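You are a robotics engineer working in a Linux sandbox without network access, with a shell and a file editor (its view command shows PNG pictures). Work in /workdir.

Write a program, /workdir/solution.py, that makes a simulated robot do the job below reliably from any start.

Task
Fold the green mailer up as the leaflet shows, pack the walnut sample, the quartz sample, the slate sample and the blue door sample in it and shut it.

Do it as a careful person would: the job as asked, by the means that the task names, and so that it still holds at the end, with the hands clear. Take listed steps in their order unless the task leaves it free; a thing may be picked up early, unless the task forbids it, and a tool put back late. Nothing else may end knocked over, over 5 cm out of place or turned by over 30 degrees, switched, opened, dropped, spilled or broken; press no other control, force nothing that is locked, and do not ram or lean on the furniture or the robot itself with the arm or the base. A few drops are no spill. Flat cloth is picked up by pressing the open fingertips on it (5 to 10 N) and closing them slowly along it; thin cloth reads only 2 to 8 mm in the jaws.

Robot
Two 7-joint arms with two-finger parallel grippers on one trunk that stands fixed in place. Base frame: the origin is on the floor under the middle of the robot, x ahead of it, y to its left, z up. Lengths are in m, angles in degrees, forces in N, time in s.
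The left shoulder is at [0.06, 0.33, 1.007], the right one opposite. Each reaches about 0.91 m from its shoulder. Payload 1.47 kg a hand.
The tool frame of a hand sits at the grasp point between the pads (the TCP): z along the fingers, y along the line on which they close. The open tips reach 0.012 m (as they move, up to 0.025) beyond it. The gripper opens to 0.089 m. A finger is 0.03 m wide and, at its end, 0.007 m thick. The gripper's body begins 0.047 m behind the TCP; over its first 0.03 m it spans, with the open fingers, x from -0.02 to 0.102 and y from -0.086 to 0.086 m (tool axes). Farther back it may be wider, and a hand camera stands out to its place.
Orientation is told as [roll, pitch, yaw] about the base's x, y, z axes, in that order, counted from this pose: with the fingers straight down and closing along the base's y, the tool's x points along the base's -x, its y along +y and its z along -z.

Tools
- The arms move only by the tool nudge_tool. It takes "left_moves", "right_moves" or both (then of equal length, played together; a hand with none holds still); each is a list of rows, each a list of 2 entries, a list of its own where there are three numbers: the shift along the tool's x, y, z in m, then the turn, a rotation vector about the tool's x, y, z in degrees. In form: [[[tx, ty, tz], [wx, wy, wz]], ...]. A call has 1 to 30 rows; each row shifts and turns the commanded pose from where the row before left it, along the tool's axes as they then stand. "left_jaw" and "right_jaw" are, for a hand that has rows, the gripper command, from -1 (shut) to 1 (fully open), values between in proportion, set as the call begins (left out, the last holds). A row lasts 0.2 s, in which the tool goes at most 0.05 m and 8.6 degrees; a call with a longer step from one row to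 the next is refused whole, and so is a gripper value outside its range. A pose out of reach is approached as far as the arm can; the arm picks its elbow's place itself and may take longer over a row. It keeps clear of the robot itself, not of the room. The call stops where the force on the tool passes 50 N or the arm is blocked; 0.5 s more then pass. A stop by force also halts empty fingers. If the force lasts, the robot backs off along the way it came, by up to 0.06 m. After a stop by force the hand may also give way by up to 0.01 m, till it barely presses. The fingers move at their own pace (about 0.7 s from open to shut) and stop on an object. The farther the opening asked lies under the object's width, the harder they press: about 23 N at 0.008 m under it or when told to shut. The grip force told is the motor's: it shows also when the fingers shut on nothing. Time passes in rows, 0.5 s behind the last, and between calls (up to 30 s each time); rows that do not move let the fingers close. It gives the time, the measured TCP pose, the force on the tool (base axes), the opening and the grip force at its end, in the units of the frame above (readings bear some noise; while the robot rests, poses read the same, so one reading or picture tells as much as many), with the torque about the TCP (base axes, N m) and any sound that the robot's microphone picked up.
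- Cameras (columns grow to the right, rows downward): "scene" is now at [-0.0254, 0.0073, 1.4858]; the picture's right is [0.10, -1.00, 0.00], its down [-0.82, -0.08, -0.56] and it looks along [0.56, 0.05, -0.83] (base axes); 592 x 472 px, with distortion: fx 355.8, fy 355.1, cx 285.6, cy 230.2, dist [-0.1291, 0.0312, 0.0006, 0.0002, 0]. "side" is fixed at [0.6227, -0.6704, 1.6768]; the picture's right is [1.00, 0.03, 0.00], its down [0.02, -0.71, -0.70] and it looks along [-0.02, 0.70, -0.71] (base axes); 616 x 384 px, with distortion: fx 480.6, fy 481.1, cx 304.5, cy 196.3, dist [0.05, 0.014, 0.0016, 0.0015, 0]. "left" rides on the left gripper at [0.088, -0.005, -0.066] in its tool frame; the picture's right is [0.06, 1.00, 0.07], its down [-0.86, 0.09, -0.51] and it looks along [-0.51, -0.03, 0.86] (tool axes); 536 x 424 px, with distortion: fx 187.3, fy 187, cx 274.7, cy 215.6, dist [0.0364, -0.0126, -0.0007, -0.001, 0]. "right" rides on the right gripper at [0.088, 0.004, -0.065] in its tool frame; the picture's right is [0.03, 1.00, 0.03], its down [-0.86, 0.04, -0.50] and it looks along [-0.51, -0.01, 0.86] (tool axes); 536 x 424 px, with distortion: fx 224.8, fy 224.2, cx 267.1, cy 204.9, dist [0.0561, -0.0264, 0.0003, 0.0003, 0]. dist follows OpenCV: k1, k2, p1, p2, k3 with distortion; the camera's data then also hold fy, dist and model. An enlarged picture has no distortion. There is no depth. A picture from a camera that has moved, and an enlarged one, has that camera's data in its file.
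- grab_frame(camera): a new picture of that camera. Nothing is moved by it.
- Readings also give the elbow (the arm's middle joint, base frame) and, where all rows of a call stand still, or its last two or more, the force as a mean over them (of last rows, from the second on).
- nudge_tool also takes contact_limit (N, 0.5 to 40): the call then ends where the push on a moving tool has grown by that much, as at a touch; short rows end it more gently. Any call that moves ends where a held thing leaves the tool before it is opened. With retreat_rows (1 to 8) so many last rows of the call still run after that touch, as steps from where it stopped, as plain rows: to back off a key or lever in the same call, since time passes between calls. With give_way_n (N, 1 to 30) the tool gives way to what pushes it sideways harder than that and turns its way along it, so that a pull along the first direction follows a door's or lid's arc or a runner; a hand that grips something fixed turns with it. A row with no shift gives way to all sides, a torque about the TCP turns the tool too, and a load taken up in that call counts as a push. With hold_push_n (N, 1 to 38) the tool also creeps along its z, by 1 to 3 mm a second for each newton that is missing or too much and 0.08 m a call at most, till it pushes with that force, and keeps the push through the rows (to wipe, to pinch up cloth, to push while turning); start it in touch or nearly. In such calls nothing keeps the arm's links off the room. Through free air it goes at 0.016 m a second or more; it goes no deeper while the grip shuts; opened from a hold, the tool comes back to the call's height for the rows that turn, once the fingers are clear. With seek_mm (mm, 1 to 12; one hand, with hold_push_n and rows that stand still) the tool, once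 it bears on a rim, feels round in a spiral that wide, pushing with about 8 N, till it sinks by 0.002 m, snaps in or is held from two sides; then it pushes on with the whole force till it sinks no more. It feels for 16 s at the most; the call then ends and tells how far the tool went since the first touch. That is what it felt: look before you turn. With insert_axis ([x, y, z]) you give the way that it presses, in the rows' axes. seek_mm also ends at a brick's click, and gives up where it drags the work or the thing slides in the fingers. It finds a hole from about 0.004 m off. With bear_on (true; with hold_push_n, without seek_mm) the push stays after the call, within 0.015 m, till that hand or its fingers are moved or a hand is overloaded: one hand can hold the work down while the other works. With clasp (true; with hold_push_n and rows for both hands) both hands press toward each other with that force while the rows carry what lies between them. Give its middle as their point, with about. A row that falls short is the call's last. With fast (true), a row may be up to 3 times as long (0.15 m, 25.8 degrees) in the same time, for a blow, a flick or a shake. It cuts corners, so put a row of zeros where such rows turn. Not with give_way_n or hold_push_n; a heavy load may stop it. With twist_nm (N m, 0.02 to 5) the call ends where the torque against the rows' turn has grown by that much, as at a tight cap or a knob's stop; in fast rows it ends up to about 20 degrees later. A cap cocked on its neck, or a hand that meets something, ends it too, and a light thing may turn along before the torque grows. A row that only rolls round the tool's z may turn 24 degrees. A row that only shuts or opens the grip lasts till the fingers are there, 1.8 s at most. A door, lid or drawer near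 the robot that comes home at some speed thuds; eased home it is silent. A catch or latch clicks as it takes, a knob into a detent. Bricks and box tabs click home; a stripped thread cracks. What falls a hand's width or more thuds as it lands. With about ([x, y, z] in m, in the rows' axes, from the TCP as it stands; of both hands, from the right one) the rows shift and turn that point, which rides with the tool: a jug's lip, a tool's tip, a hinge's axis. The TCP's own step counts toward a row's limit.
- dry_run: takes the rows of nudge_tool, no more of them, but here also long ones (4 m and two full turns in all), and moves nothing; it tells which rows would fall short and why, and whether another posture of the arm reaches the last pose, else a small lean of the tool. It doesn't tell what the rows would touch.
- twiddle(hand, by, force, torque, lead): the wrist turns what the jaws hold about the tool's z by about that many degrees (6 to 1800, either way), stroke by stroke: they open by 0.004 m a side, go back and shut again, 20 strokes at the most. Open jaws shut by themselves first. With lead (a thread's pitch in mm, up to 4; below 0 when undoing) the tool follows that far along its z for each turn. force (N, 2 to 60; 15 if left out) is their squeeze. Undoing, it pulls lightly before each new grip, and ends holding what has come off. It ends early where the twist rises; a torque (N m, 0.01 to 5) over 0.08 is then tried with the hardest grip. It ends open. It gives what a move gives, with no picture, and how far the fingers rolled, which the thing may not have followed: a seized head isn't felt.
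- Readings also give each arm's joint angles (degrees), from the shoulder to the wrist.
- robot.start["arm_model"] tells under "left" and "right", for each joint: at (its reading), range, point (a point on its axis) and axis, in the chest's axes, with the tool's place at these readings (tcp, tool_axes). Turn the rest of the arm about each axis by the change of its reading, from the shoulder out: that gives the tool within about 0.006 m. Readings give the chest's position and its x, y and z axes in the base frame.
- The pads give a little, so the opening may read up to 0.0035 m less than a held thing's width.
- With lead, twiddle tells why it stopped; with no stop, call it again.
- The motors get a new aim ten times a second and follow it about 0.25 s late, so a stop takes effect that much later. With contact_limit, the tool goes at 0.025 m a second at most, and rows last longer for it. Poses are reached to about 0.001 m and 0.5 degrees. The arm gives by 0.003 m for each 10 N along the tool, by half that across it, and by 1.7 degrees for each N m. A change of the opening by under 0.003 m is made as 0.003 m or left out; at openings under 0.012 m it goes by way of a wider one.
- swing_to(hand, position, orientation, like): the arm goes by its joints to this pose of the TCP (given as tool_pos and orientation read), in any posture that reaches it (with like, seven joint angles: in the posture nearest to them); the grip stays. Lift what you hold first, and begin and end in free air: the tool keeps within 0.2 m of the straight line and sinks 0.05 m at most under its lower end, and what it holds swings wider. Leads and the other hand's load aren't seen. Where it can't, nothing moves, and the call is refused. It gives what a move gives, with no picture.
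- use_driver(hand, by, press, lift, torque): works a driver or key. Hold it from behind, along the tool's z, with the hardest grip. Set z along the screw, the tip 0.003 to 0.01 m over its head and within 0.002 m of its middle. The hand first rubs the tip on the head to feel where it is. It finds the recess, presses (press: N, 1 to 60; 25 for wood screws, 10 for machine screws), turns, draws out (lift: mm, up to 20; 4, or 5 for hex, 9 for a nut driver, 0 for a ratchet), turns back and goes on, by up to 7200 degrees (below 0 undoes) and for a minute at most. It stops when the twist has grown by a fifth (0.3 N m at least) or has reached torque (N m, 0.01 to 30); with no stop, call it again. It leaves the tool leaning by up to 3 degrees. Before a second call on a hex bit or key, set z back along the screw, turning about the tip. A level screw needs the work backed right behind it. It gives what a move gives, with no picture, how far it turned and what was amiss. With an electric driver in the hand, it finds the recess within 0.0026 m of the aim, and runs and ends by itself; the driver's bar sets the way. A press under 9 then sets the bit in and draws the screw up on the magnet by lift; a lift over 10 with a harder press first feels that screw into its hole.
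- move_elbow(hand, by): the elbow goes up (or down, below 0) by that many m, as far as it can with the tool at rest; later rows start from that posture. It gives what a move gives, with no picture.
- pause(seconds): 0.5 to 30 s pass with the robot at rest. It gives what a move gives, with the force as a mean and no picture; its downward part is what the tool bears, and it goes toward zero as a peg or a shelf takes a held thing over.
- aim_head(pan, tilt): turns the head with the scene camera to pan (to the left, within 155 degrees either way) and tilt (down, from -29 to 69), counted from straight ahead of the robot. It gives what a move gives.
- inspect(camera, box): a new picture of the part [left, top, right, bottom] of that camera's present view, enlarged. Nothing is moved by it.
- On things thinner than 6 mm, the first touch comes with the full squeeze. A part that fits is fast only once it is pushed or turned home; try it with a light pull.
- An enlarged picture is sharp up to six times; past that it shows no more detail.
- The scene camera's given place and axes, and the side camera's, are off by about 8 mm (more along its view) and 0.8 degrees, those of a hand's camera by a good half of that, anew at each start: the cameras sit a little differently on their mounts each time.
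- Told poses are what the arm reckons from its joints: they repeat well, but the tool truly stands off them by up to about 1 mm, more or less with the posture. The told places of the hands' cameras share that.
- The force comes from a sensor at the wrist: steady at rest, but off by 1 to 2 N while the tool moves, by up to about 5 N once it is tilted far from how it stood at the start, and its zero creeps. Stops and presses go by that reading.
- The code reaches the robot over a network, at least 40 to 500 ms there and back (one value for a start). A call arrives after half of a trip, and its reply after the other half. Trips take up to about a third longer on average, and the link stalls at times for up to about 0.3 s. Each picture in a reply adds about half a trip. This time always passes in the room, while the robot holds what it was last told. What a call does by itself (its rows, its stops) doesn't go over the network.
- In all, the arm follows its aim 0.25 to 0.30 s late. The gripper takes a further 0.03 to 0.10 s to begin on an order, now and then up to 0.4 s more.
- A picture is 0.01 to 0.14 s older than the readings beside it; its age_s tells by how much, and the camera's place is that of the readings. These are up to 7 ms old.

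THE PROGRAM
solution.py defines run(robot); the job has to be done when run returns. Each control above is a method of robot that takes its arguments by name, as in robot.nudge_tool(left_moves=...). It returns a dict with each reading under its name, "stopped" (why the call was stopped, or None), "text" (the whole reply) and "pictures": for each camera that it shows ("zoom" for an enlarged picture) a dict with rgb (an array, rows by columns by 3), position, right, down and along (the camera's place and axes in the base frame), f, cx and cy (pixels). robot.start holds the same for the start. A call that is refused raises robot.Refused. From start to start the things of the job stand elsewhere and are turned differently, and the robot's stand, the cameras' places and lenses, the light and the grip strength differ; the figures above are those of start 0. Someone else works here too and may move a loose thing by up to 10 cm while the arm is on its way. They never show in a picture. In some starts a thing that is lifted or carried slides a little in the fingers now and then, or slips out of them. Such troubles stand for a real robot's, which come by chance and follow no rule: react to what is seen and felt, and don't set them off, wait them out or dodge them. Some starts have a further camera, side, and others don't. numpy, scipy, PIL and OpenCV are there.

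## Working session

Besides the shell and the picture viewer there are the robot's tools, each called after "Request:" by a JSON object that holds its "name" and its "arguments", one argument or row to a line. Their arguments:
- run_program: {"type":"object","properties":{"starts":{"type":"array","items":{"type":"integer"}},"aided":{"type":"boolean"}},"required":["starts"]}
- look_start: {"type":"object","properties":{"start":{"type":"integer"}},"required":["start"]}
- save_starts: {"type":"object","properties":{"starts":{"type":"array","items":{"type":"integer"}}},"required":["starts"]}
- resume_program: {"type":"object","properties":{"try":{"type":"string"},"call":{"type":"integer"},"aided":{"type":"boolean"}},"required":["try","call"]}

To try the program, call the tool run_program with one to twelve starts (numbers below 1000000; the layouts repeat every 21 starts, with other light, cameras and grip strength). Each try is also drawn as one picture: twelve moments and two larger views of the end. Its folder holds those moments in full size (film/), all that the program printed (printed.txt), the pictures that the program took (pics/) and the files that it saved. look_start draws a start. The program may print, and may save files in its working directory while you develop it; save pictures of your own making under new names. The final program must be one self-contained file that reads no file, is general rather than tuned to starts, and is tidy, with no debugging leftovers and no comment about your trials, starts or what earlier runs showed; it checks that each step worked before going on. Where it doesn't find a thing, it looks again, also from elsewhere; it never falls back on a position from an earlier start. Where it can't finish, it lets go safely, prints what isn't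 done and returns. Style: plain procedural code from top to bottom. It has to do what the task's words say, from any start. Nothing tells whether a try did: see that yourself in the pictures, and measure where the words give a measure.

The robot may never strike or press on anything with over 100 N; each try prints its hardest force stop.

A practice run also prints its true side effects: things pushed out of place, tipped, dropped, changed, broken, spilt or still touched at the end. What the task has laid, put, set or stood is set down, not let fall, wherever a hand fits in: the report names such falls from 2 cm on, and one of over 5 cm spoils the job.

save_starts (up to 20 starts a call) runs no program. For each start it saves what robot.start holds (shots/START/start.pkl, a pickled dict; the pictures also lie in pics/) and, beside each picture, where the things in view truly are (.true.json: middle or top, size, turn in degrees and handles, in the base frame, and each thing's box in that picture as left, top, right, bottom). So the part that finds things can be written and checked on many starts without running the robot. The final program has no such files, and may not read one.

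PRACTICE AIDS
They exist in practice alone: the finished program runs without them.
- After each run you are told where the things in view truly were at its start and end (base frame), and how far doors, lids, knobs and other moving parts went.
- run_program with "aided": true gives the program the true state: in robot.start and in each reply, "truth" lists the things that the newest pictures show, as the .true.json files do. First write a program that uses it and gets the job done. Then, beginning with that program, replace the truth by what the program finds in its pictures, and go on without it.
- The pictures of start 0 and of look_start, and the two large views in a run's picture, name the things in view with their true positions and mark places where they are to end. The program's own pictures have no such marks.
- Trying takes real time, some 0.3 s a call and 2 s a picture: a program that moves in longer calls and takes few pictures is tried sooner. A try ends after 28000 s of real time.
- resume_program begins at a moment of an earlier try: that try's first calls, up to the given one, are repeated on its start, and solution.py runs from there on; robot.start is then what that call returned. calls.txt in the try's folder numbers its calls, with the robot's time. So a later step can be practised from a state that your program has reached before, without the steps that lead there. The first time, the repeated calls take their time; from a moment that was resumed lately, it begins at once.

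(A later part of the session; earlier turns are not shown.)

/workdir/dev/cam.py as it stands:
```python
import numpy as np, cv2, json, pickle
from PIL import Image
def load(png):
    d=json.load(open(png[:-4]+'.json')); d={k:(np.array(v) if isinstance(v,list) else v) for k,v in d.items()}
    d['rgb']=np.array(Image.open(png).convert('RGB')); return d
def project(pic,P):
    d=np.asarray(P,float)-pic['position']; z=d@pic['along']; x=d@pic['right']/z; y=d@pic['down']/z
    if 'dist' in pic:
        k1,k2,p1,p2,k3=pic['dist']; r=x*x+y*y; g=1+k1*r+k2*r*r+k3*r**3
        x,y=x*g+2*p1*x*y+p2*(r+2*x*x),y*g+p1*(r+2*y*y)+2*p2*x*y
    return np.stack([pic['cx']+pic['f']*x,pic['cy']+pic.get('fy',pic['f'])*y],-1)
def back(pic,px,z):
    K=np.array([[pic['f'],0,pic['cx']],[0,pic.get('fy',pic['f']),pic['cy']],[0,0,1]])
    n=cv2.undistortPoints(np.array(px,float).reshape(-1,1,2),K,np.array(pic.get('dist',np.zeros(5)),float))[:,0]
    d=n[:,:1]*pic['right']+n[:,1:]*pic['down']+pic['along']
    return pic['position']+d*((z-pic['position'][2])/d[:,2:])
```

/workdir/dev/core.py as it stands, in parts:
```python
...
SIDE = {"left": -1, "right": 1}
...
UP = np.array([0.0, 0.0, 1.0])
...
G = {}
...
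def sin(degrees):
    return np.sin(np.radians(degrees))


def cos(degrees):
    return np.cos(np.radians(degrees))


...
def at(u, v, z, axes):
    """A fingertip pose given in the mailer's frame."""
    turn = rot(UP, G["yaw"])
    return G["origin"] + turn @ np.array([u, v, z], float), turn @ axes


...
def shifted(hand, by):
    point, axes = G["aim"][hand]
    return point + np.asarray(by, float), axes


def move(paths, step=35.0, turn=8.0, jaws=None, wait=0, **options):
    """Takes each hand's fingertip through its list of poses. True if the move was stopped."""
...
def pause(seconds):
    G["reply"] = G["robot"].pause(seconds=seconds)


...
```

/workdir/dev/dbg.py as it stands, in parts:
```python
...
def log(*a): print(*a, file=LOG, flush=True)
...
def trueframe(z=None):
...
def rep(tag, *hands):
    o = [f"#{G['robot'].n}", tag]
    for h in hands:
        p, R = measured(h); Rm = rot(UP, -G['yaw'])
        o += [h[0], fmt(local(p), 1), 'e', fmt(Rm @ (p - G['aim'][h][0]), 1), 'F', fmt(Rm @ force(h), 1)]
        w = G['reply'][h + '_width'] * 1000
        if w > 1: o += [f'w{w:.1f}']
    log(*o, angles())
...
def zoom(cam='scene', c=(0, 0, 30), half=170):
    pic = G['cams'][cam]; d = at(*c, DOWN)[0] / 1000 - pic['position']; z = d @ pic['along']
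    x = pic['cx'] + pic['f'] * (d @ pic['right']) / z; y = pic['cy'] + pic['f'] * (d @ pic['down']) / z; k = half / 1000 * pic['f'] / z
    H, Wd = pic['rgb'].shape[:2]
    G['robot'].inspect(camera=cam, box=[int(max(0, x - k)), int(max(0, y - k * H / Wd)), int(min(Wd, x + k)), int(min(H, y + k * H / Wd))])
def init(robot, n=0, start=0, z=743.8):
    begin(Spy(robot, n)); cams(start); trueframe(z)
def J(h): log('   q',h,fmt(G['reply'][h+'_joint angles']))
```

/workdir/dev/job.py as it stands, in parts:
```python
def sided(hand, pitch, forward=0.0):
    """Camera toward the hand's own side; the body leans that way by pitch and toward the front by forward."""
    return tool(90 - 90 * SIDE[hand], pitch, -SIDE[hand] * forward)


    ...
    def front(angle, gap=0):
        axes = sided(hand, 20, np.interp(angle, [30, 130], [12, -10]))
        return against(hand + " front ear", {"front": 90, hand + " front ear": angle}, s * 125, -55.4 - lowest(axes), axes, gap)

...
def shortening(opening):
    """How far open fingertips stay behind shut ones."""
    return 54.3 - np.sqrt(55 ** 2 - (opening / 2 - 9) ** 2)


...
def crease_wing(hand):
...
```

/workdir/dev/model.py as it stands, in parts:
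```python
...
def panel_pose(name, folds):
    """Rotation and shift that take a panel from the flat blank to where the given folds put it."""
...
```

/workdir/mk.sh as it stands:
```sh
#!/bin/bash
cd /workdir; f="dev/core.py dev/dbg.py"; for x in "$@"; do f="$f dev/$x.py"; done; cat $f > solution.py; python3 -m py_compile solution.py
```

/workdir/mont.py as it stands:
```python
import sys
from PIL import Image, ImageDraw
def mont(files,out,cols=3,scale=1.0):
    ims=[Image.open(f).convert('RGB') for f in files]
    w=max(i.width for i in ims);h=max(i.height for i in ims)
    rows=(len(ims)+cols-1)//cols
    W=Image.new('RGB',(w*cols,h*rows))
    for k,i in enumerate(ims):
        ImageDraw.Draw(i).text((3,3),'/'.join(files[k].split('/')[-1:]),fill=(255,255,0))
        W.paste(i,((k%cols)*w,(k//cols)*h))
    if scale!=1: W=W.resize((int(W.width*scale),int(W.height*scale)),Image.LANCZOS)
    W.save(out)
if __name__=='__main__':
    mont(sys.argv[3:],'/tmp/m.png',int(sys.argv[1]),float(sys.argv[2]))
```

View /workdir/start0/pics/000_scene.png

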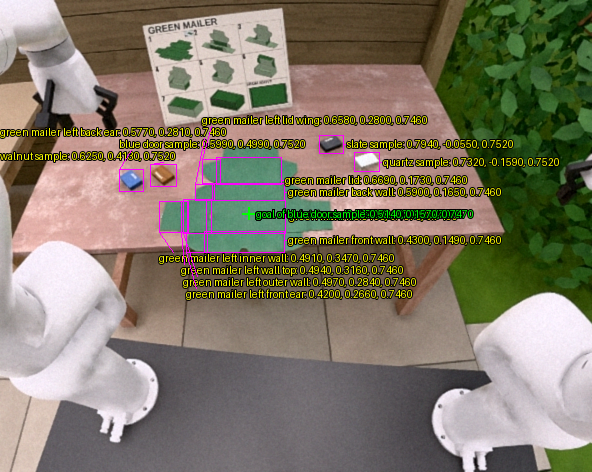

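```bash
cd /workdir && cat dev/x14.py dev/x15.py; cat runs/039_start0/log.txt | tail -42 | cut -c1-220; ls runs/039_start0/pics | grep png
```

```text
def run(robot):
    init(robot,204); Z=G['origin'][2]; G['quiet']=1
    for h,n,p,y,u,v,pitch in (('right','slate sample',(540,-429),90,35,-18,0),('left','blue door sample',(599,499),50,-35,-18,0)):
        while not pack(h,np.array([*p,Z]),y,u,v,pitch):
            pause(1); t=truth()[n]; p=1000*np.array(t['centre'][:2]); y=t['yaw']
        rep('packed'); trueframe()
    move({h:at(SIDE[h]*260,-54,140,sided(h,20)) for h in HANDS})
    take_front('right'); rep('held','right'); crease_tuck('left'); crease_wing('left'); leave_front('right'); trueframe(); take_front('left'); crease_wing('right'); leave_front('left'); rep('free'); trueframe()
    shut_lid()
    zoom('scene',(0,0,50),150)
def run(robot):
    init(robot,250); Z=G['origin'][2]; G['quiet']=1
    hand='left'; s, axes = SIDE[hand], sided(hand, 25); rep('start'); log(G['origin'],G['yaw'])
    move({hand: [at(s * 170, -54, 110, axes)]}, jaws={hand: 30}); rep('a',hand)
    move({hand: [at(s * 60, -54, 90, axes)]}); rep('b',hand); zoom('side',(-60,0,100),130)
    move({hand: [at(s * 52, -54, 62, axes)]},step=10); rep('c',hand); zoom('side',(-60,0,100),130)
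    move({hand: [at(s * 45, -54, 35, axes)]},step=10); rep('d',hand); zoom('side',(-60,0,100),130); zoom('scene',(-60,0,80),130)
    move({hand: pinch_pose(hand)}, jaws={hand: 0}, wait=3); rep('e',hand); zoom('side',(-60,0,100),130); zoom('scene',(-60,0,80),130)
   [259 nudge_tool] stops so far: 1, the hardest at 127 N
#259 W150 r 59.2,34.7,119.5 e -1.2,-0.9,0.9 F 0.6,-1.7,1.0 F=91 lid=2 Rwg=155 tuck flap=62 |5,17,-7
   [260 pause] stops so far: 1, the hardest at 127 N
   q right -17,31,25,115,74,61,41
   [262 nudge_tool] stops so far: 1, the hardest at 127 N
#262 rel B=89 F=91 Lwg=86 lid=5 tuck flap=62 |5,17,-7
   [263 nudge_tool] stops so far: 1, the hardest at 127 N
   [264 nudge_tool] stops so far: 1, the hardest at 127 N
   [265 nudge_tool] stops so far: 1, the hardest at 127 N
#265 free F=91 Lwg=86 Rwg=89 |4,23,-8
   [266 nudge_tool] stops so far: 1, the hardest at 127 N
   q left 9,33,18,81,17,62,97
   q right -5,24,22,109,53,43,74
   [267 nudge_tool] stops so far: 1, the hardest at 127 N
#267 L10 l -18.0,43.3,142.1 e -1.6,-0.1,-0.1 F 0.5,-0.6,3.0 w88.8 r 38.7,51.4,144.9 e -1.3,-0.6,1.4 F 0.2,-0.2,-0.4 B=90 Lwg=86 lid=15 Rwg=89 tuck flap=94 |-0,0,0
   [268 nudge_tool] stops so far: 1, the hardest at 127 N
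#268 L26 l -18.2,24.9,121.0 e -1.8,0.3,0.7 F 0.0,-0.9,3.2 w88.8 r 38.5,28.5,141.6 e -1.5,-0.5,1.1 F 0.3,0.2,0.3 B=91 Lwg=86 lid=28 Rwg=89 tuck flap=106 |-0,0,0
   [269 nudge_tool] stops so far: 1, the hardest at 127 N
#269 L40 l -18.1,13.1,99.4 e -1.8,-0.0,-0.4 F -1.0,-2.3,1.9 w88.8 r 39.0,9.0,134.2 e -1.0,-0.6,2.0 F 0.5,2.0,0.4 B=91 F=91 Lwg=87 lid=36 Rwg=89 tuck flap=111 |-0,0,-1
   [271 nudge_tool] stops so far: 1, the hardest at 127 N
#271 L54 l -17.6,5.3,77.8 e -1.2,-0.1,-0.4 F -0.3,-2.3,0.9 w88.8 r 38.9,-8.7,120.4 e -1.1,-1.1,1.7 F 0.5,1.4,0.8 B=91 F=91 Lwg=88 lid=51 Rwg=89 tuck flap=107 |2,2,-4
   [272 nudge_tool] stops so far: 1, the hardest at 127 N
#272 L65 l -17.8,0.3,62.9 e -1.4,0.2,2.0 F -0.1,-1.6,4.0 w89.2 r 38.6,-16.0,110.9 e -1.4,1.8,4.5 F 0.0,3.0,5.0 B=91 F=90 Lwg=88 lid=59 Rwg=89 tuck flap=100 |2,4,-5
   [274 nudge_tool] stops so far: 1, the hardest at 127 N
#274 out r 38.8,-18.6,108.1 e -1.2,-0.7,1.8 F 0.6,-0.0,2.3 B=91 F=90 Lwg=88 lid=62 Rwg=89 tuck flap=67 |2,2,-5
   [275 nudge_tool] stops so far: 1, the hardest at 127 N
#275 L75 r 38.6,-25.8,95.1 e -1.4,-0.9,1.6 F 0.1,0.5,1.6 B=91 F=90 Lwg=88 lid=72 Rwg=89 tuck flap=67 |3,1,-6
   [276 nudge_tool] stops so far: 1, the hardest at 127 N
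#276 L85 r 38.8,-30.8,80.3 e -1.2,-1.1,1.1 F -0.2,0.8,1.4 B=91 F=90 Lwg=89 lid=82 Rwg=89 tuck flap=67 |3,1,-6
   [277 nudge_tool] stops so far: 1, the hardest at 127 N
#277 L90 r 38.9,-31.0,76.0 e -1.1,0.1,4.3 F 0.8,-0.6,8.0 B=91 F=91 Lwg=89 lid=85 Rwg=89 tuck flap=54 |3,1,-6
   [278 nudge_tool] stops so far: 1, the hardest at 127 N
#278 L93 r 39.1,-31.1,74.9 e -0.9,0.5,7.2 F 3.0,-2.6,12.6 B=91 F=91 Lwg=89 lid=86 Rwg=89 tuck flap=49 |3,1,-6
   [279 nudge_tool] stops so far: 1, the hardest at 127 N
#279 L96 r 38.9,-31.2,74.2 e -1.1,0.7,10.7 F 5.0,-5.2,20.1 B=91 F=91 Lwg=89 lid=86 Rwg=89 tuck flap=43 |3,1,-6
   [280 pause] stops so far: 1, the hardest at 127 N
   [281 nudge_tool] stops so far: 1, the hardest at 127 N
#281 rel r 38.7,-29.0,88.3 e -1.3,-1.4,1.8 F 0.2,-0.3,0.9 B=91 F=91 Lwg=89 lid=77 Rwg=89 tuck flap=53 |3,1,-6
   [282 nudge_tool] stops so far: 1, the hardest at 127 N
#282 end Lwg=88 Rwg=89 tuck flap=53 |3,1,-6
   [283 pause] stops so far: 1, the hardest at 127 N
#283 end Lwg=88 Rwg=89 tuck flap=53 |3,1,-6
290_zoom.png
302_zoom.png
318_zoom.png
327_zoom.png
330_zoom.png
342_zoom.png
```

```bash
cd /workdir
cat > dev/x16.py <<'EOF'
def straddle(hand, lid, tuck, gap=45.0, along=32.0, rise=0.0):
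    def point(name, v):
        turn, shift = panel_pose(name, {"back": 90, "lid": lid, "tuck": tuck})
        return turn @ [0, v, 0] + shift
    near = point("tuck", 209.2 + along)
    far = min((point("lid", v) for v in np.arange(130, 195, 0.25)), key=lambda p: abs(np.linalg.norm(p - near) - gap))
    lean = max(np.degrees(np.arctan2(far[2] - near[2], far[1] - near[1])), -10)
    axes = sided(hand, 0, lean)
    return at(*(near + gap / 2 * np.array([0, cos(lean), sin(lean)]) + shortening(gap) * axes[:, 2] + rise * UP), axes)
def heel(hand, lid, lean, gap=45.0, v=164):
    turn, shift = panel_pose("lid", {"back": 90, "lid": lid})
    axes = sided(hand, 0, lean)
    return at(*(turn @ [0, v, 0] + shift - gap / 2 * np.array([0, cos(lean), sin(lean)]) + shortening(gap) * axes[:, 2]), axes)
def run(robot):
    init(robot,250); Z=G['origin'][2]; G['quiet']=1
    hand='left'; s, axes = SIDE[hand], sided(hand, 10); rep('start')
    move({hand: [at(s * 170, -85, 100, axes),at(s * 30, -85, 72, axes)]}, jaws={hand: 20}); rep('a',hand)
    move({hand: [at(s * 30, -52, 70, axes),at(s * 30, -52, 35, axes)]},step=10); rep('b',hand)
    move({hand: at(s * 30, -51.4, 35, axes)}, jaws={hand: 0}, wait=3); rep('c',hand)
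    move({hand: at(s * 30, -51.4, 28, axes)}, wait=1); rep('d',hand)
    crease_wing('right')
    move({hand: at(s * 30, -51.4, 35, axes)}, wait=1)
    move({hand: at(s * 30, -51.4, 35, axes)}, jaws={hand: 20}, wait=2)
    move({hand: [at(s * 30, -52, 70, axes),at(s * 30, -85, 72, axes),at(s * 230, -85, 140, axes)]}); rep('free'); trueframe()
    h='right'
    move({h:[at(200,20,230,sided(h,0)),straddle(h,0,55,rise=25),straddle(h,0,55)]},jaws={h:45}); J(h)
    for A in (((0,70),(3,90),(10,100)),((18,105),(26,108)),((33,111),(40,114)),((47,115),(54,115)),((59,114),(64,110))):
        move({h:[straddle(h,*k) for k in A]},step=8,wait=1); rep('L%d'%A[-1][0],h)
        if A[-1][0] in (40,64): zoom('side',(0,0,70),140)
    J(h); log(np.degrees(np.arccos(-G['aim'][h][1][2,2])))
    for k in ((70,14),(77,9),(84,3),(90,-2),(93,-2)):
        move({h:heel(h,*k)},step=6,wait=1); rep('L%d'%k[0],h)
    zoom('side',(0,0,70),140)
    pause(4)
    move({h:shifted(h,[0,0,12])},step=3,wait=3); rep('rel',h)
    move({h:[at(0,0,130,sided(h,0)),at(230,0,170,sided(h,0))]}); rep('end'); pause(10); rep('end')
    zoom('side',(0,0,70),140); zoom('scene',(0,0,50),150)
EOF
./mk.sh model job x16
```

```text
(no output)
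```

Request:
{"name": "resume_program", "arguments": {
  "try": "039_start0",
  "call": 250,
  "aided": true
}}

```text
start 0: the program ran to its end; ended at 610 s after 36 calls; force stops 0; side effects: none; picture: runs/041_start0/film.png
truly, at the start (base frame, m): green mailer middle [0.51, 0.157, 0.746], turned -84.0 degrees; walnut sample middle [0.625, 0.413, 0.752], turned -129.0 degrees; green mailer inside top [0.514, 0.157, 0.747], turned -84.0 degrees; quartz sample middle [0.732, -0.159, 0.752], turned -62.0 degrees; slate sample middle [0.794, -0.055, 0.752], turned 124.0 degrees; blue door sample middle [0.599, 0.499, 0.752], turned 50.0 degrees; green mailer left inner wall middle [0.491, 0.347, 0.746], turned to 0.0 degrees (shut 90.0, open 0.0); green mailer left wall top middle [0.494, 0.316, 0.746], turned to -0.0 degrees (shut 90.0, open 0.0); green mailer left outer wall middle [0.497, 0.284, 0.746], turned to -0.0 degrees (shut 90.0, open 0.0); green mailer left back ear middle [0.577, 0.281, 0.746], turned to 0.0 degrees (shut 90.0, open 0.0); green mailer left front ear middle [0.42, 0.266, 0.746], turned to -0.0 degrees (shut 90.0, open 0.0); green mailer left lid wing middle [0.658, 0.28, 0.746], turned to 0.0 degrees (shut 90.0, open 0.0); green mailer back wall middle [0.59, 0.165, 0.746], turned to -0.0 degrees (shut 90.0, open 0.0); green mailer front wall middle [0.43, 0.149, 0.746], turned to -0.0 degrees (shut 90.0, open 0.0); green mailer lid middle [0.669, 0.173, 0.746], turned to -0.0 degrees (shut 90.0, open 0.0)
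truly, at the end (base frame, m): green mailer middle [0.533, -0.002, 0.746], turned -91.0 degrees; walnut sample middle [0.559, 0.032, 0.755], turned 89.0 degrees; green mailer inside top [0.537, -0.002, 0.747], turned -91.0 degrees; quartz sample middle [0.557, -0.038, 0.755], turned 88.0 degrees; slate sample middle [0.514, -0.038, 0.755], turned -91.0 degrees; blue door sample middle [0.516, 0.034, 0.755], turned -92.0 degrees; green mailer right wall top middle [0.531, -0.097, 0.803], turned to 94.0 degrees (shut 90.0, open 0.0); green mailer left wall top middle [0.535, 0.093, 0.803], turned to 93.9 degrees (shut 90.0, open 0.0); green mailer left front ear middle [0.506, 0.094, 0.773], turned to 89.4 degrees (shut 90.0, open 0.0); green mailer left outer wall middle [0.535, 0.096, 0.775], turned to 89.5 degrees (shut 90.0, open 0.0); green mailer right outer wall middle [0.531, -0.101, 0.775], turned to 89.5 degrees (shut 90.0, open 0.0); green mailer right lid wing middle [0.532, -0.09, 0.783], turned to 88.8 degrees (shut 90.0, open 0.0); green mailer left lid wing middle [0.535, 0.085, 0.783], turned to 88.8 degrees (shut 90.0, open 0.0); green mailer left inner wall middle [0.535, 0.089, 0.775], turned to 85.4 degrees (shut 90.0, open 0.0); green mailer right inner wall middle [0.531, -0.093, 0.775], turned to 85.3 degrees (shut 90.0, open 0.0); green mailer right front ear middle [0.502, -0.097, 0.773], turned to 89.4 degrees (shut 90.0, open 0.0)
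truly, parts that move: green mailer left inner wall turns from 90 (shut) to 0 (open) degrees: 0 at the start, 0 to 85.4 on the way, 85.4 at the end; green mailer left wall top turns from 90 (shut) to 0 (open) degrees: -0 at the start, -0 to 93.9 on the way, 93.9 at the end; green mailer left outer wall turns from 90 (shut) to 0 (open) degrees: -0 at the start, -0 to 89.5 on the way, 89.5 at the end; green mailer left back ear turns from 90 (shut) to 0 (open) degrees: 0 at the start, 0 to 89.5 on the way, 89.5 at the end; green mailer left front ear turns from 90 (shut) to 0 (open) degrees: -0 at the start, -0 to 89.4 on the way, 89.4 at the end; green mailer left lid wing turns from 90 (shut) to 0 (open) degrees: 0 at the start, 0 to 88.8 on the way, 88.8 at the end; green mailer back wall turns from 90 (shut) to 0 (open) degrees: -0 at the start, -0 to 91.3 on the way, 91 at the end; green mailer front wall turns from 90 (shut) to 0 (open) degrees: -0 at the start, -0 to 90.3 on the way, 89.4 at the end
```

```bash
cd /workdir && ./lg
```

```text
#250 start Lwg=86 |-0,0,0
#251 a l -30.2,-85.0,72.0 e -0.2,-0.0,-0.0 F -0.2,-0.4,0.3 w20.0 F=90 Lwg=86 tuck flap=66 |-0,0,0
#252 b l -29.5,-52.5,34.6 e 0.5,-0.5,-0.4 F 0.7,-0.9,0.1 w20.0 B=89 F=90 Lwg=86 |-0,0,0
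#253 c l -29.7,-51.5,34.8 e 0.3,-0.1,-0.2 F 0.2,-1.0,0.6 w2.8 B=89 F=90 Lwg=86 |-0,0,0
#254 d l -29.5,-51.0,34.7 e 0.5,0.4,6.7 F -2.8,-5.2,11.8 w2.8 B=89 F=90 Lwg=86 |-0,0,0
   q right -22,39,22,102,64,67,46
#256 W30 r 123.3,38.3,113.8 e -0.0,0.4,-0.3 F 0.2,1.4,1.1 B=91 F=90 Lwg=86 Rwg=30 |-0,1,-1
#257 W60 r 112.1,21.3,113.4 e 0.2,-0.0,0.0 F 1.2,1.4,-0.2 F=90 Lwg=86 Rwg=59 |-0,1,-1
#258 W90 r 93.8,16.0,115.4 e 0.2,-0.4,-0.0 F 1.5,0.5,0.0 F=90 Rwg=91 |-0,1,-1
#259 W120 r 74.6,24.4,119.1 e -0.8,0.2,0.0 F 1.7,-0.5,0.0 F=90 Rwg=128 |-0,1,0
#260 W150 r 60.0,34.8,118.7 e -0.3,-0.8,0.1 F 2.0,-1.5,0.1 F=90 lid=-4 Rwg=150 tuck flap=66 |-0,2,0
   q right -19,31,26,115,73,60,41
#263 rel B=89 F=90 Lwg=86 lid=-1 |-0,2,0
#266 free Lwg=86 Rwg=86 |-1,-1,0
   q right 13,42,29,63,-13,86,130
#268 L10 r -0.3,25.4,143.9 e -0.3,-0.1,0.5 F 0.6,-0.1,2.8 w44.9 B=91 F=90 Lwg=86 lid=8 Rwg=86 tuck flap=98 |0,-0,0
#269 L26 r -0.8,7.7,126.3 e -0.8,2.0,3.2 F 0.4,1.7,5.6 w46.5 B=91 F=90 Lwg=86 lid=16 Rwg=86 tuck flap=106 |0,-0,0
#270 L40 r -1.2,-4.5,108.6 e -1.2,1.3,4.0 F -0.4,-0.2,6.8 w46.5 B=91 F=90 Lwg=86 lid=33 Rwg=86 tuck flap=110 |0,-0,0
#272 L54 r -1.5,-13.9,91.2 e -1.5,0.5,2.1 F -0.8,0.9,3.5 w46.7 B=91 F=90 Lwg=88 lid=48 Rwg=88 tuck flap=113 |0,-0,0
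#273 L64 r -0.9,-21.0,78.8 e -0.9,0.5,0.6 F -0.9,0.8,2.5 w46.5 B=91 F=90 Lwg=88 lid=60 Rwg=88 tuck flap=111 |0,-0,0
   q right 17,18,23,121,-38,32,160
19.37595582914633
#275 L70 r -1.0,-21.6,75.5 e -1.0,-0.7,2.2 F 0.8,-2.9,6.3 w46.5 B=91 F=90 Lwg=88 lid=65 Rwg=88 tuck flap=105 |-0,2,0
   [276 nudge_tool] stopped in row 2 (right hand): the held thing left the tool; the commanded pose is now the measured one
#276 L77 r -0.6,-23.8,70.4 e 0.0,0.0,0.0 F -0.3,0.9,1.3 w44.9 B=91 F=90 Lwg=88 lid=74 Rwg=88 tuck flap=102 |-0,2,0
#277 L84 r -0.8,-25.1,66.4 e -0.8,0.0,1.8 F 0.1,-0.3,3.5 w44.9 B=91 F=90 Lwg=89 lid=80 Rwg=89 tuck flap=98 |-0,2,0
#278 L90 r -1.0,-24.5,63.5 e -1.0,1.1,2.6 F -0.1,-0.3,4.1 w45.3 B=91 F=90 Lwg=89 lid=86 Rwg=89 tuck flap=94 |-0,2,0
#279 L93 r -0.6,-24.1,60.8 e -0.6,1.6,2.8 F -0.6,0.4,4.4 w45.3 B=91 F=89 Lwg=89 lid=88 Rwg=89 tuck flap=91 |-0,2,0
#282 rel r -0.2,-26.0,69.5 e -0.2,-0.4,-0.5 F -0.1,0.3,0.0 w44.9 B=91 F=89 Lwg=89 lid=88 Rwg=89 tuck flap=91 |-0,2,0
#283 end Lwg=89 Rwg=89 |-0,2,0
#284 end Lwg=89 Rwg=89 |-0,2,0
```

View /tmp/m.png

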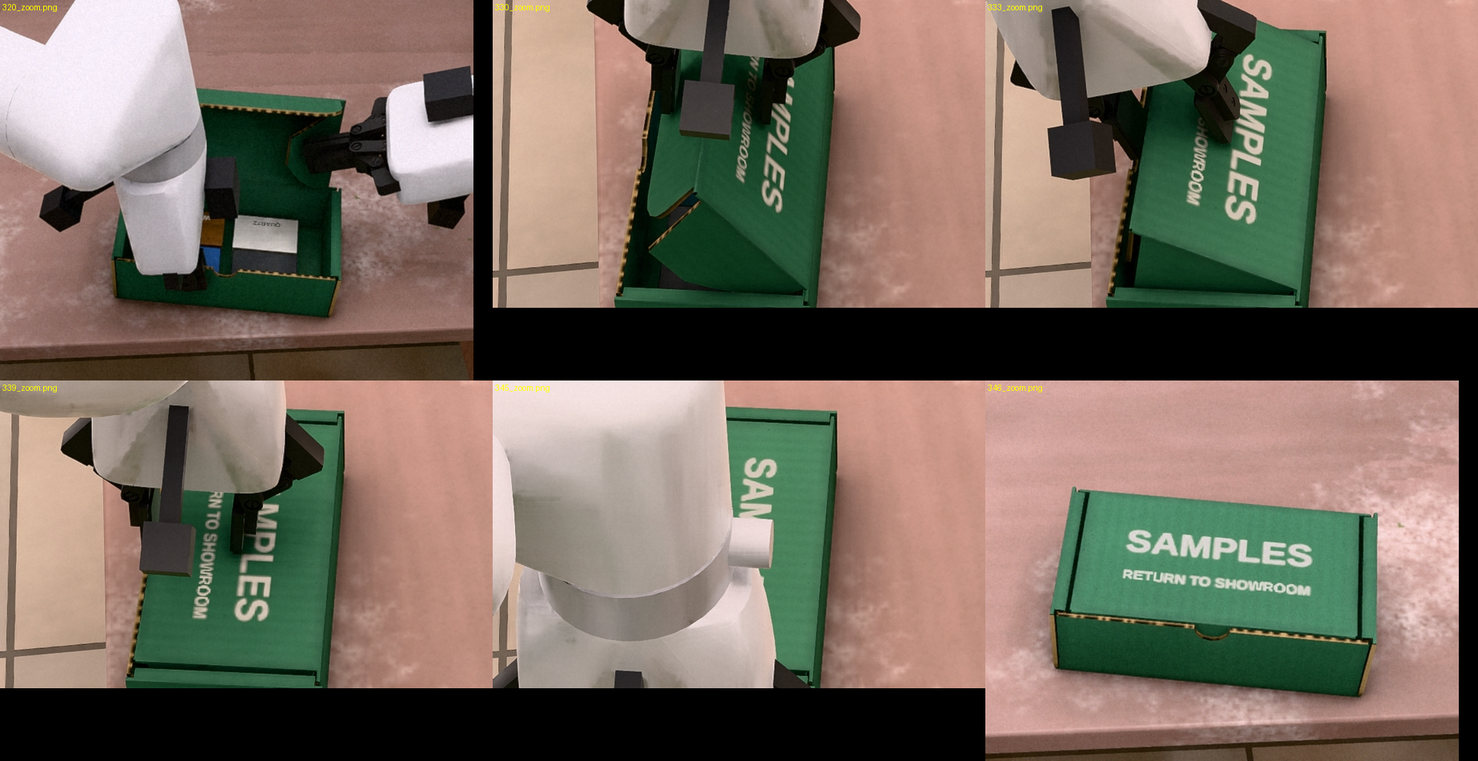

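```bash
cd /workdir
for f in runs/041_start0/pics/*zoom.true.json; do python3 -c "
import json,sys
t=json.load(open('$f')); t=t['things'] if isinstance(t,dict) else t
print([(x['name'][13:],x['now']) for x in t if 'now' in x])"; done
```

```text
Traceback (most recent call last):
  File "<string>", line 3, in <module>
    t=json.load(open('runs/041_start0/pics/*zoom.true.json')); t=t['things'] if isinstance(t,dict) else t
                ~~~~^^^^^^^^^^^^^^^^^^^^^^^^^^^^^^^^^^^^^^^^
FileNotFoundError: [Errno 2] No such file or directory: 'runs/041_start0/pics/*zoom.true.json'
```

```bash
cd /workdir && cat dev/survey.py | head -40; cat dev/rect.py; ls shots/0 shots/0/pics; python3 -c "
import json
t=json.load(open('shots/3/pics/'+sorted(__import__('os').listdir('shots/3/pics'))[-1])); print(str(t)[:900])"; ls runs/041_start0 runs/041_start0/pics | head -30
```

```text
from cam import *
W=Image.new('RGB',(4*500,6*225))
for s in range(21):
    p=load(f'../shots/{s}/pics/000_scene.png')
    z=[t for t in json.load(open(f'../shots/{s}/pics/000_scene.true.json'))['things'] if t['name']=='green mailer'][0]['foot_top_z'][0]
    X,Y=np.meshgrid(1.15-np.arange(225)*0.004,1.0-np.arange(500)*0.004,indexing='ij')
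    q=project(p,np.stack([X,Y,X*0+z],-1)).astype(np.float32)
    im=cv2.remap(p['rgb'],q[...,0],q[...,1],cv2.INTER_LINEAR)
    for x in (0.4,0.8): im[int((1.15-x)/0.004),::3]=(255,255,0)
    for y in (-0.5,0,0.5): im[::3,int((1-y)/0.004)]=(255,255,0)
    cv2.putText(im,str(s),(5,20),0,0.7,(255,0,0),2)
    W.paste(Image.fromarray(im),((s%4)*500,(s//4)*225))
W.save('/tmp/m.png')
from cam import *
a=np.radians(-84.2); R=np.array([[np.cos(a),-np.sin(a),0],[np.sin(a),np.cos(a),0],[0,0,1]])
out=[]
for f,(u0,u1,v0,v1) in (('005',(-240,20,-120,120)),('007',(-160,20,40,280))):
    p=load(f'../runs/017_start0/pics/{f}_zoom.png')
    k=4
    U,V=np.meshgrid(np.arange(u0*k,u1*k)/k,np.arange(v1*k,v0*k,-1)/k)
    q=project(p,np.stack([U,V,U*0+3],-1)/1000@R.T+[0.51,0.157,0.744]).astype(np.float32)
    im=cv2.remap(p['rgb'],q[...,0],q[...,1],cv2.INTER_CUBIC)
    for u in range(u0,u1,10):
        for v in range(v0,v1,10):
            cv2.circle(im,((u-u0)*k,(v1-v)*k),2 if u%50==0 and v%50==0 else 1,(255,255,0) if u%50==0 and v%50==0 else (0,0,120),-1)
            if u%50==0 and v%50==0: cv2.putText(im,f'{u},{v}',((u-u0)*k+3,(v1-v)*k-3),0,0.35,(255,255,0),1)
    out.append(im)
Image.fromarray(np.hstack(out)).save('/tmp/m.png')
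shots/0:
pics
start.pkl

shots/0/pics:
000_left.json
000_left.png
000_left.true.json
000_right.json
000_right.png
000_right.true.json
000_scene.json
000_scene.png
000_scene.true.json
000_side.json
000_side.png
000_side.true.json
{'time_s': 0.0, 'things': [{'name': 'green mailer', 'centre': [0.6, -0.101, 0.746], 'size': [0.196, 0.103, 0.003], 'yaw': -63.0, 'tilt': 0, 'foot_top_z': [0.744, 0.747], 'box': [313, 204, 368, 247]}, {'name': 'walnut sample', 'centre': [0.882, 0.095, 0.752], 'size': [0.06, 0.04, 0.016], 'yaw': 22.0, 'tilt': 0, 'foot_top_z': [0.744, 0.76], 'box': [238, 255, 260, 271]}, {'name': 'green mailer inside', 'top': [0.604, -0.1, 0.747], 'size': [0.152, 0.076], 'yaw': -63.0}, {'name': 'quartz sample', 'centre': [0.753, 0.177, 0.752], 'size': [0.06, 0.04, 0.016], 'yaw': -92.0, 'tilt': 0, 'foot_top_z': [0.744, 0.76], 'box': [283, 274, 298, 293]}, {'name': 'slate sample', 'centre': [0.443, -0.364, 0.752], 'size': [0.06, 0.04, 0.016], 'yaw': -12.0, 'tilt': 0, 'foot_top_z': [0.744, 0.76], 'box': [371, 174, 388, 185]}, {'name': 'blue door sample', 'centre': [0.452, -0.493, 0.752], 'size': [0.06, 0.04, 0
runs/041_start0:
calls.txt
film
film.png
log.txt
pics
printed.txt
solution.py

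runs/041_start0/pics:
320_zoom.json
320_zoom.png
330_zoom.json
330_zoom.png
333_zoom.json
333_zoom.png
339_zoom.json
339_zoom.png
345_zoom.json
345_zoom.png
346_zoom.json
346_zoom.png
```

```bash
cd /workdir/dev && python3 survey.py && cd .. && python3 - <<'EOF'
import json,glob,numpy as np
for s in range(21):
    T={}
    for f in glob.glob(f'shots/{s}/pics/*.true.json'):
        for t in json.load(open(f))['things']: T[t['name']]=t
    T2={}
    for f in glob.glob(f'shots/{s+21}/pics/*.true.json'):
        for t in json.load(open(f))['things']: T2[t['name']]=t
    m=T['green mailer']; m2=T2.get('green mailer')
    print(s,[int(1000*c) for c in m['centre'][:2]],int(m['yaw']),'|',[(int(1000*t['centre'][0]),int(1000*t['centre'][1])) for n,t in T.items() if 'sample' in n and 'centre' in t and 'goal' not in n], m2 and ([int(1000*c) for c in m2['centre'][:2]],m2['yaw']))
EOF
```

```text
0 [510, 157] -84 | [(625, 413), (732, -159), (794, -55), (599, 499)] ([510, 157], -84.0)
1 [645, 284] 23 | [(662, -16), (433, 505), (681, 618), (773, -107)] ([645, 284], 23.0)
2 [560, -15] -8 | [(838, -192), (596, 378), (560, -297), (524, 454)] ([560, -15], -8.0)
3 [600, -101] -63 | [(882, 95), (753, 177), (443, -364), (452, -493)] ([600, -101], -63.0)
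4 [574, -293] -85 | [(714, -15), (609, -618), (538, 105), (439, -491)] ([574, -293], -85.0)
5 [598, 201] -143 | [(385, 305), (757, -251), (612, 496), (562, -102)] ([598, 201], -143.0)
6 [619, 135] 63 | [(560, -145), (676, 413), (717, -145), (531, 485)] ([619, 135], 63.0)
7 [547, -14] -110 | [(731, 196), (574, -445), (601, 264), (703, -287)] ([547, -14], -110.0)
8 [580, -156] 89 | [(553, -402), (779, 12), (623, 154), (428, -337)] ([580, -156], 89.0)
9 [632, 170] 158 | [(523, 528), (747, 432), (639, -106), (511, -184)] ([632, 170], 158.0)
10 [571, -88] -73 | [(437, -343), (613, 230), (603, -383), (432, 218)] ([571, -88], -73.0)
11 [514, 102] -87 | [(736, -105), (418, 344), (575, 340), (489, -212)] ([514, 102], -87.0)
12 [603, 40] -129 | [(579, 403), (786, 252), (651, -249), (594, -349)] ([603, 40], -129.0)
13 [575, 228] 98 | [(755, -49), (577, 503), (450, 521), (827, 33)] ([575, 228], 98.0)
14 [557, 35] 103 | [(501, 373), (739, -103), (601, -218), (611, 482)] ([557, 35], 103.0)
15 [539, 171] -92 | [(720, -92), (576, 484), (369, 389), (811, -29)] ([539, 171], -92.0)
16 [553, -45] -48 | [(505, -335), (369, -394), (537, 306), (789, 205)] ([553, -45], -48.0)
17 [604, 49] 84 | [(578, 403), (544, -271), (493, 362), (745, -175)] ([604, 49], 84.0)
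18 [494, 154] 154 | [(803, -185), (549, -275), (398, 380), (590, 380)] ([494, 154], 154.0)
19 [544, 133] -41 | [(639, -129), (507, 412), (733, -107), (387, 386)] None
20 [689, -317] 61 | [(409, -373), (651, -2), (552, -581), (512, 59)] None
```

View /tmp/m.png

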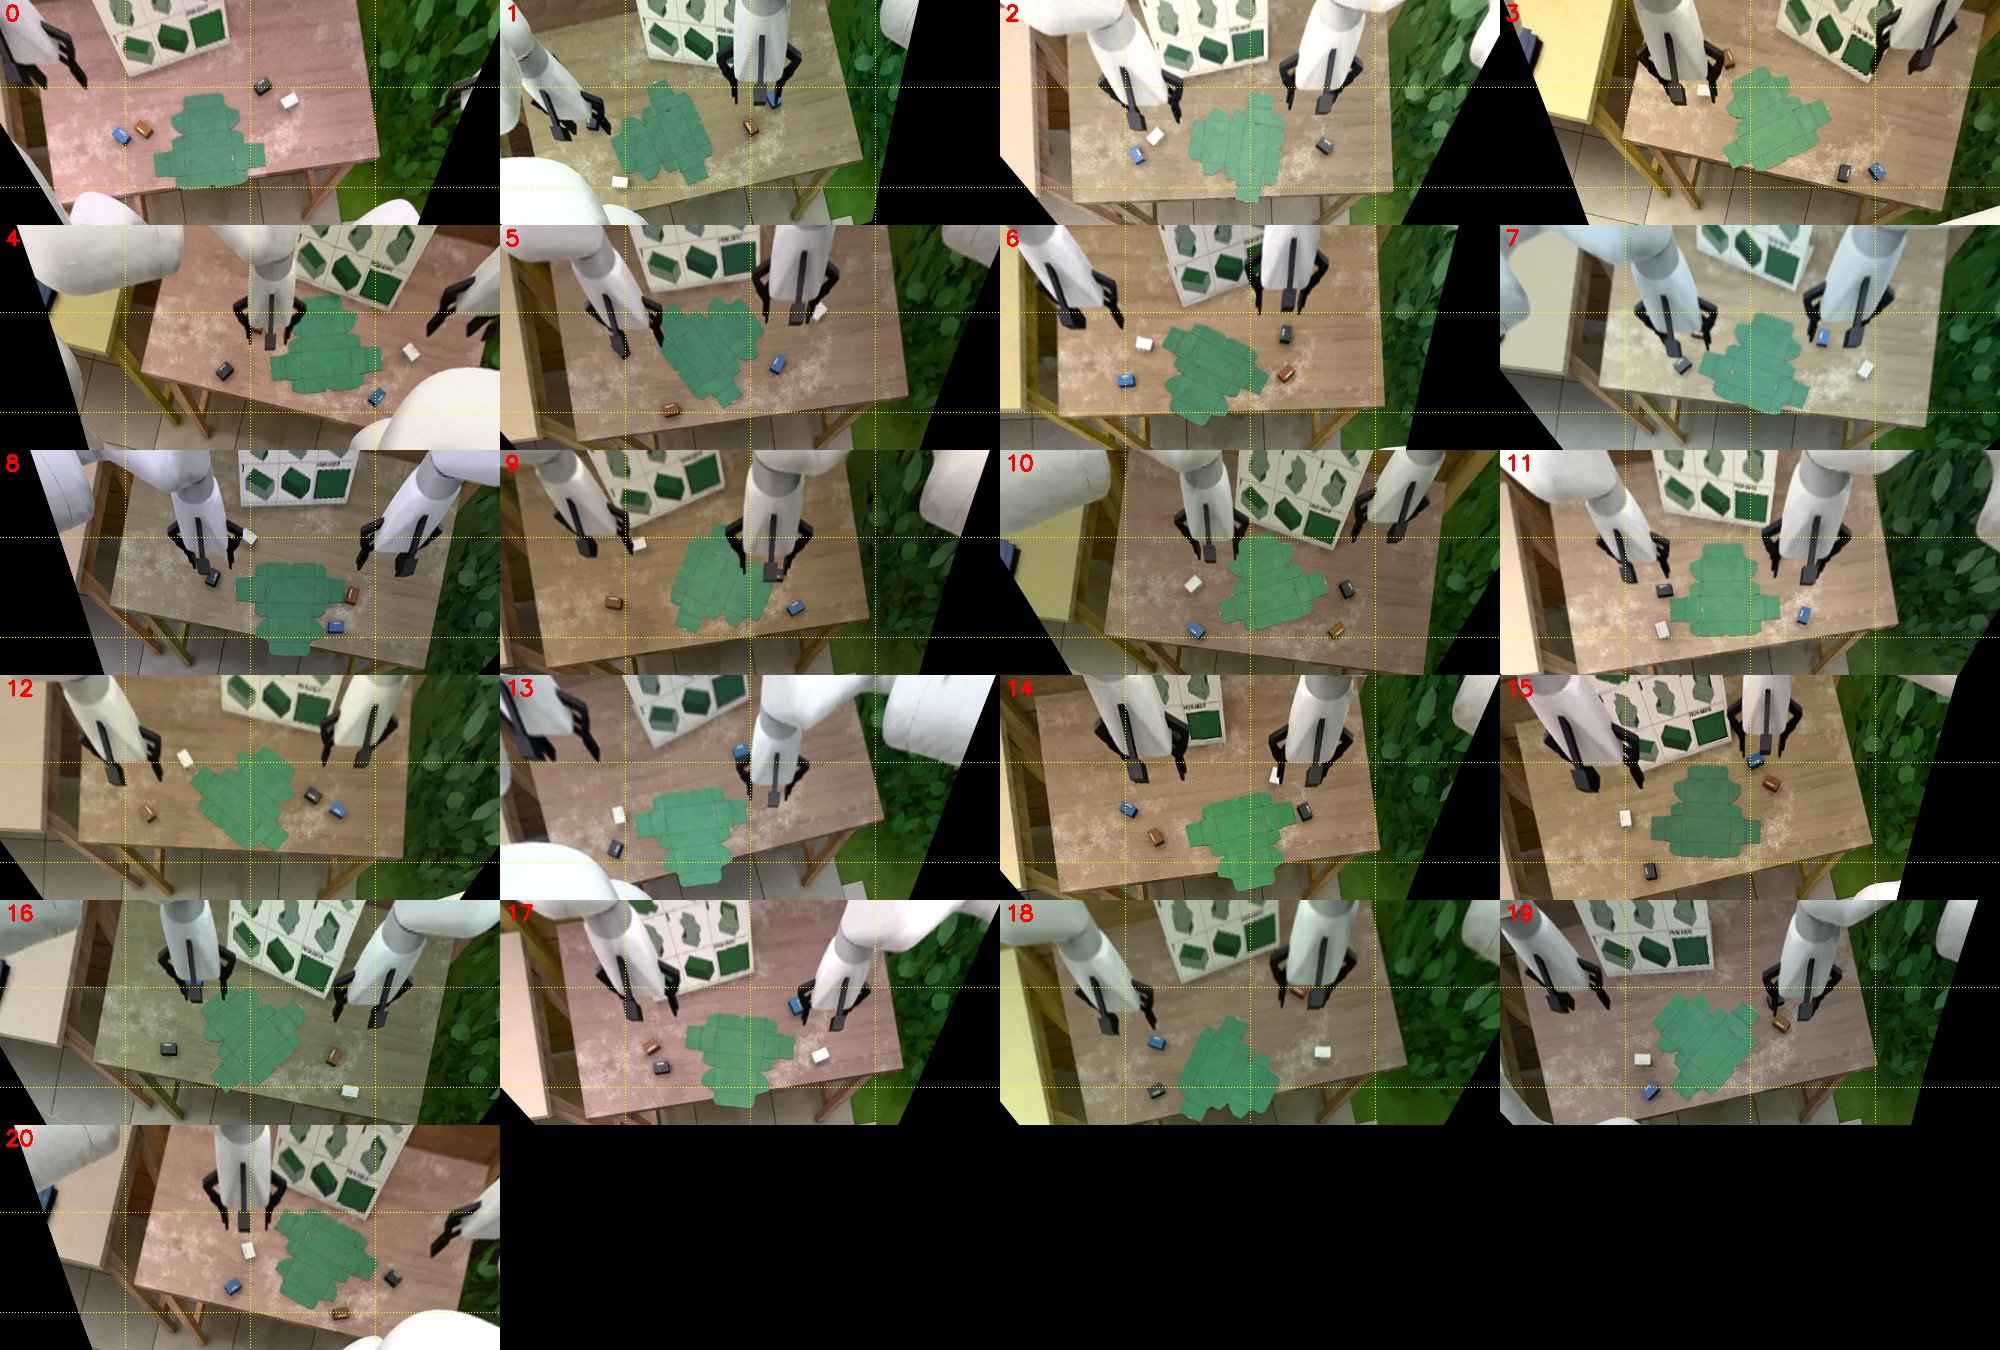

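```bash
cd /workdir
python3 - <<'EOF'
import pickle,numpy as np
np.set_printoptions(precision=3,suppress=True,linewidth=200)
M=set();P={'left':[],'right':[]};F=[];C=[]
for s in range(40):
    d=pickle.load(open(f'shots/{s}/start.pkl','rb'))
    for k,p in d['pictures'].items(): M.add((k,p.get('model'),p['rgb'].shape))
    for h in P: P[h].append(list(d[h+'_tool_pos'])+list(d[h+'_orientation']))
    F.append([d['pictures'][k]['f'] for k in ('scene','left','right')]+list(d['head pan, tilt']))
    C.append(list(np.array(d['pictures']['left']['position'])-d['left_tool_pos'])+list(d['pictures']['left']['along']))
print(len(M),sorted(M,key=str)[:8],{m[1] for m in M})
for h in P: print(np.min(P[h],0),np.max(P[h],0))
print(np.min(F,0),np.max(F,0)); print(np.min(C,0),np.max(C,0))
print({k:v for k,v in d['pictures']['scene'].items() if k!='rgb'})
print(d['arm_model']['left'])
EOF
for r in 023 024 027 035 036 037; do echo $r $(ls runs/${r}_start0/pics/*zoom.png | xargs -n1 basename); done
```

```text
4 [('left', 'radial', (424, 536, 3)), ('right', 'radial', (424, 536, 3)), ('scene', 'radial', (472, 592, 3)), ('side', 'radial', (384, 616, 3))] {'radial'}
[ 0.374 -0.052  0.973 -0.1   -0.2   -0.1  ] [0.527 0.538 1.085 0.1   0.1   0.2  ]
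[ 0.379 -0.516  0.973 -0.3   -0.2   -0.1  ] [0.614 0.012 1.077 0.1   0.2   0.3  ]
[261.8 155.4 155.9 -20.4  39.2] [366.3 242.2 225.9  20.3  55.9]
[-0.096 -0.007  0.061  0.441 -0.068 -0.897] [-0.085  0.006  0.067  0.584  0.065 -0.812]
{'position': array([-0.021,  0.012,  1.492]), 'right': array([ 0.151, -0.989,  0.   ]), 'down': array([-0.77 , -0.117, -0.627]), 'along': array([ 0.62 ,  0.095, -0.779]), 'f': 275.5, 'cx': 300.6, 'cy': 229.8, 'fy': 275.8, 'dist': array([-0.096,  0.04 , -0.   , -0.001,  0.   ]), 'model': 'radial', 'age_s': 0.03}
{'at': [74.45, -32.53, -53.73, 127.24, -26.64, 75.07, -147.16], 'range': [[-175.0, 175.0], [-116.0, 118.0], [-175.0, 175.0], [-3.0, 181.0], [-175.0, 175.0], [-95.0, 178.0], [-175.0, 175.0]], 'point': [[0.06, 0.33, 0.0], [0.06, 0.33, 0.0], [0.0177, 0.4818, 0.247], [0.0655, 0.4679, 0.2637], [0.3775, 0.3081, 0.2427], [0.3775, 0.3081, 0.2427], [0.4414, 0.2668, 0.1457]], 'axis': [[0.0, 0.0, -1.0], [0.9634, 0.2682, 0.0], [0.1442, -0.5181, -0.8431], [0.3876, 0.8135, -0.4336], [-0.8121, 0.5239, 0.2569], [0.542, 0.8404, -0.0004], [-0.0004, 0.0007, 1.0]], 'slides': [False, False, False, False, False, False, False], 'tcp': [0.4415, 0.2667, -0.0041], 'tool_axes': [[-1.0, -0.0003, -0.0004], [-0.0003, 1.0, -0.0007], [0.0004, -0.0007, -1.0]]}
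023 100_zoom.png 109_zoom.png 114_zoom.png
024 131_zoom.png 137_zoom.png 142_zoom.png
027 150_zoom.png 154_zoom.png 162_zoom.png 163_zoom.png
035
036 225_zoom.png 226_zoom.png
037 236_zoom.png 249_zoom.png 264_zoom.png 278_zoom.png 283_zoom.png 284_zoom.pngls: cannot access 'runs/035_start0/pics/*zoom.png': No such file or directory
basename: missing operand
Try 'basename --help' for more information.
```

```bash
cd /workdir && python3 - <<'EOF'
import json,glob
o=[]
for f in sorted(glob.glob('runs/0[1-4]*/pics/*zoom.json')):
    d=json.load(open(f))
    if abs(d['position'][2]-1.486)<0.02: o.append(f[5:8]+'/'+f[-13:-10])
print(o)
print(json.load(open('runs/041_start0/pics/346_zoom.json')))
EOF
python3 mont.py 3 1 runs/024_start0/pics/1{31,37,42}_zoom.png runs/036_start0/pics/22{5,6}_zoom.png runs/037_start0/pics/284_zoom.png
```

```text
['017/001', '018/046', '025/167', '025/177', '026/161', '027/163', '028/167', '028/171', '028/174', '028/177', '028/180', '029/175', '029/178', '030/174', '030/178', '031/180', '031/187', '032/207', '033/183', '033/186', '036/226', '037/284', '039/290', '039/302', '039/318', '039/327', '039/330', '039/342', '040/315', '040/318', '041/320', '041/346']
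{'position': [-0.0254, 0.0074, 1.4858], 'right': [0.0956, -0.9954, 0.0], 'down': [-0.8247, -0.0792, -0.5601], 'along': [0.5575, 0.0536, -0.8285], 'f': 1720.4, 'cx': 173.4, 'cy': 381.7, 'age_s': 0.116}
```

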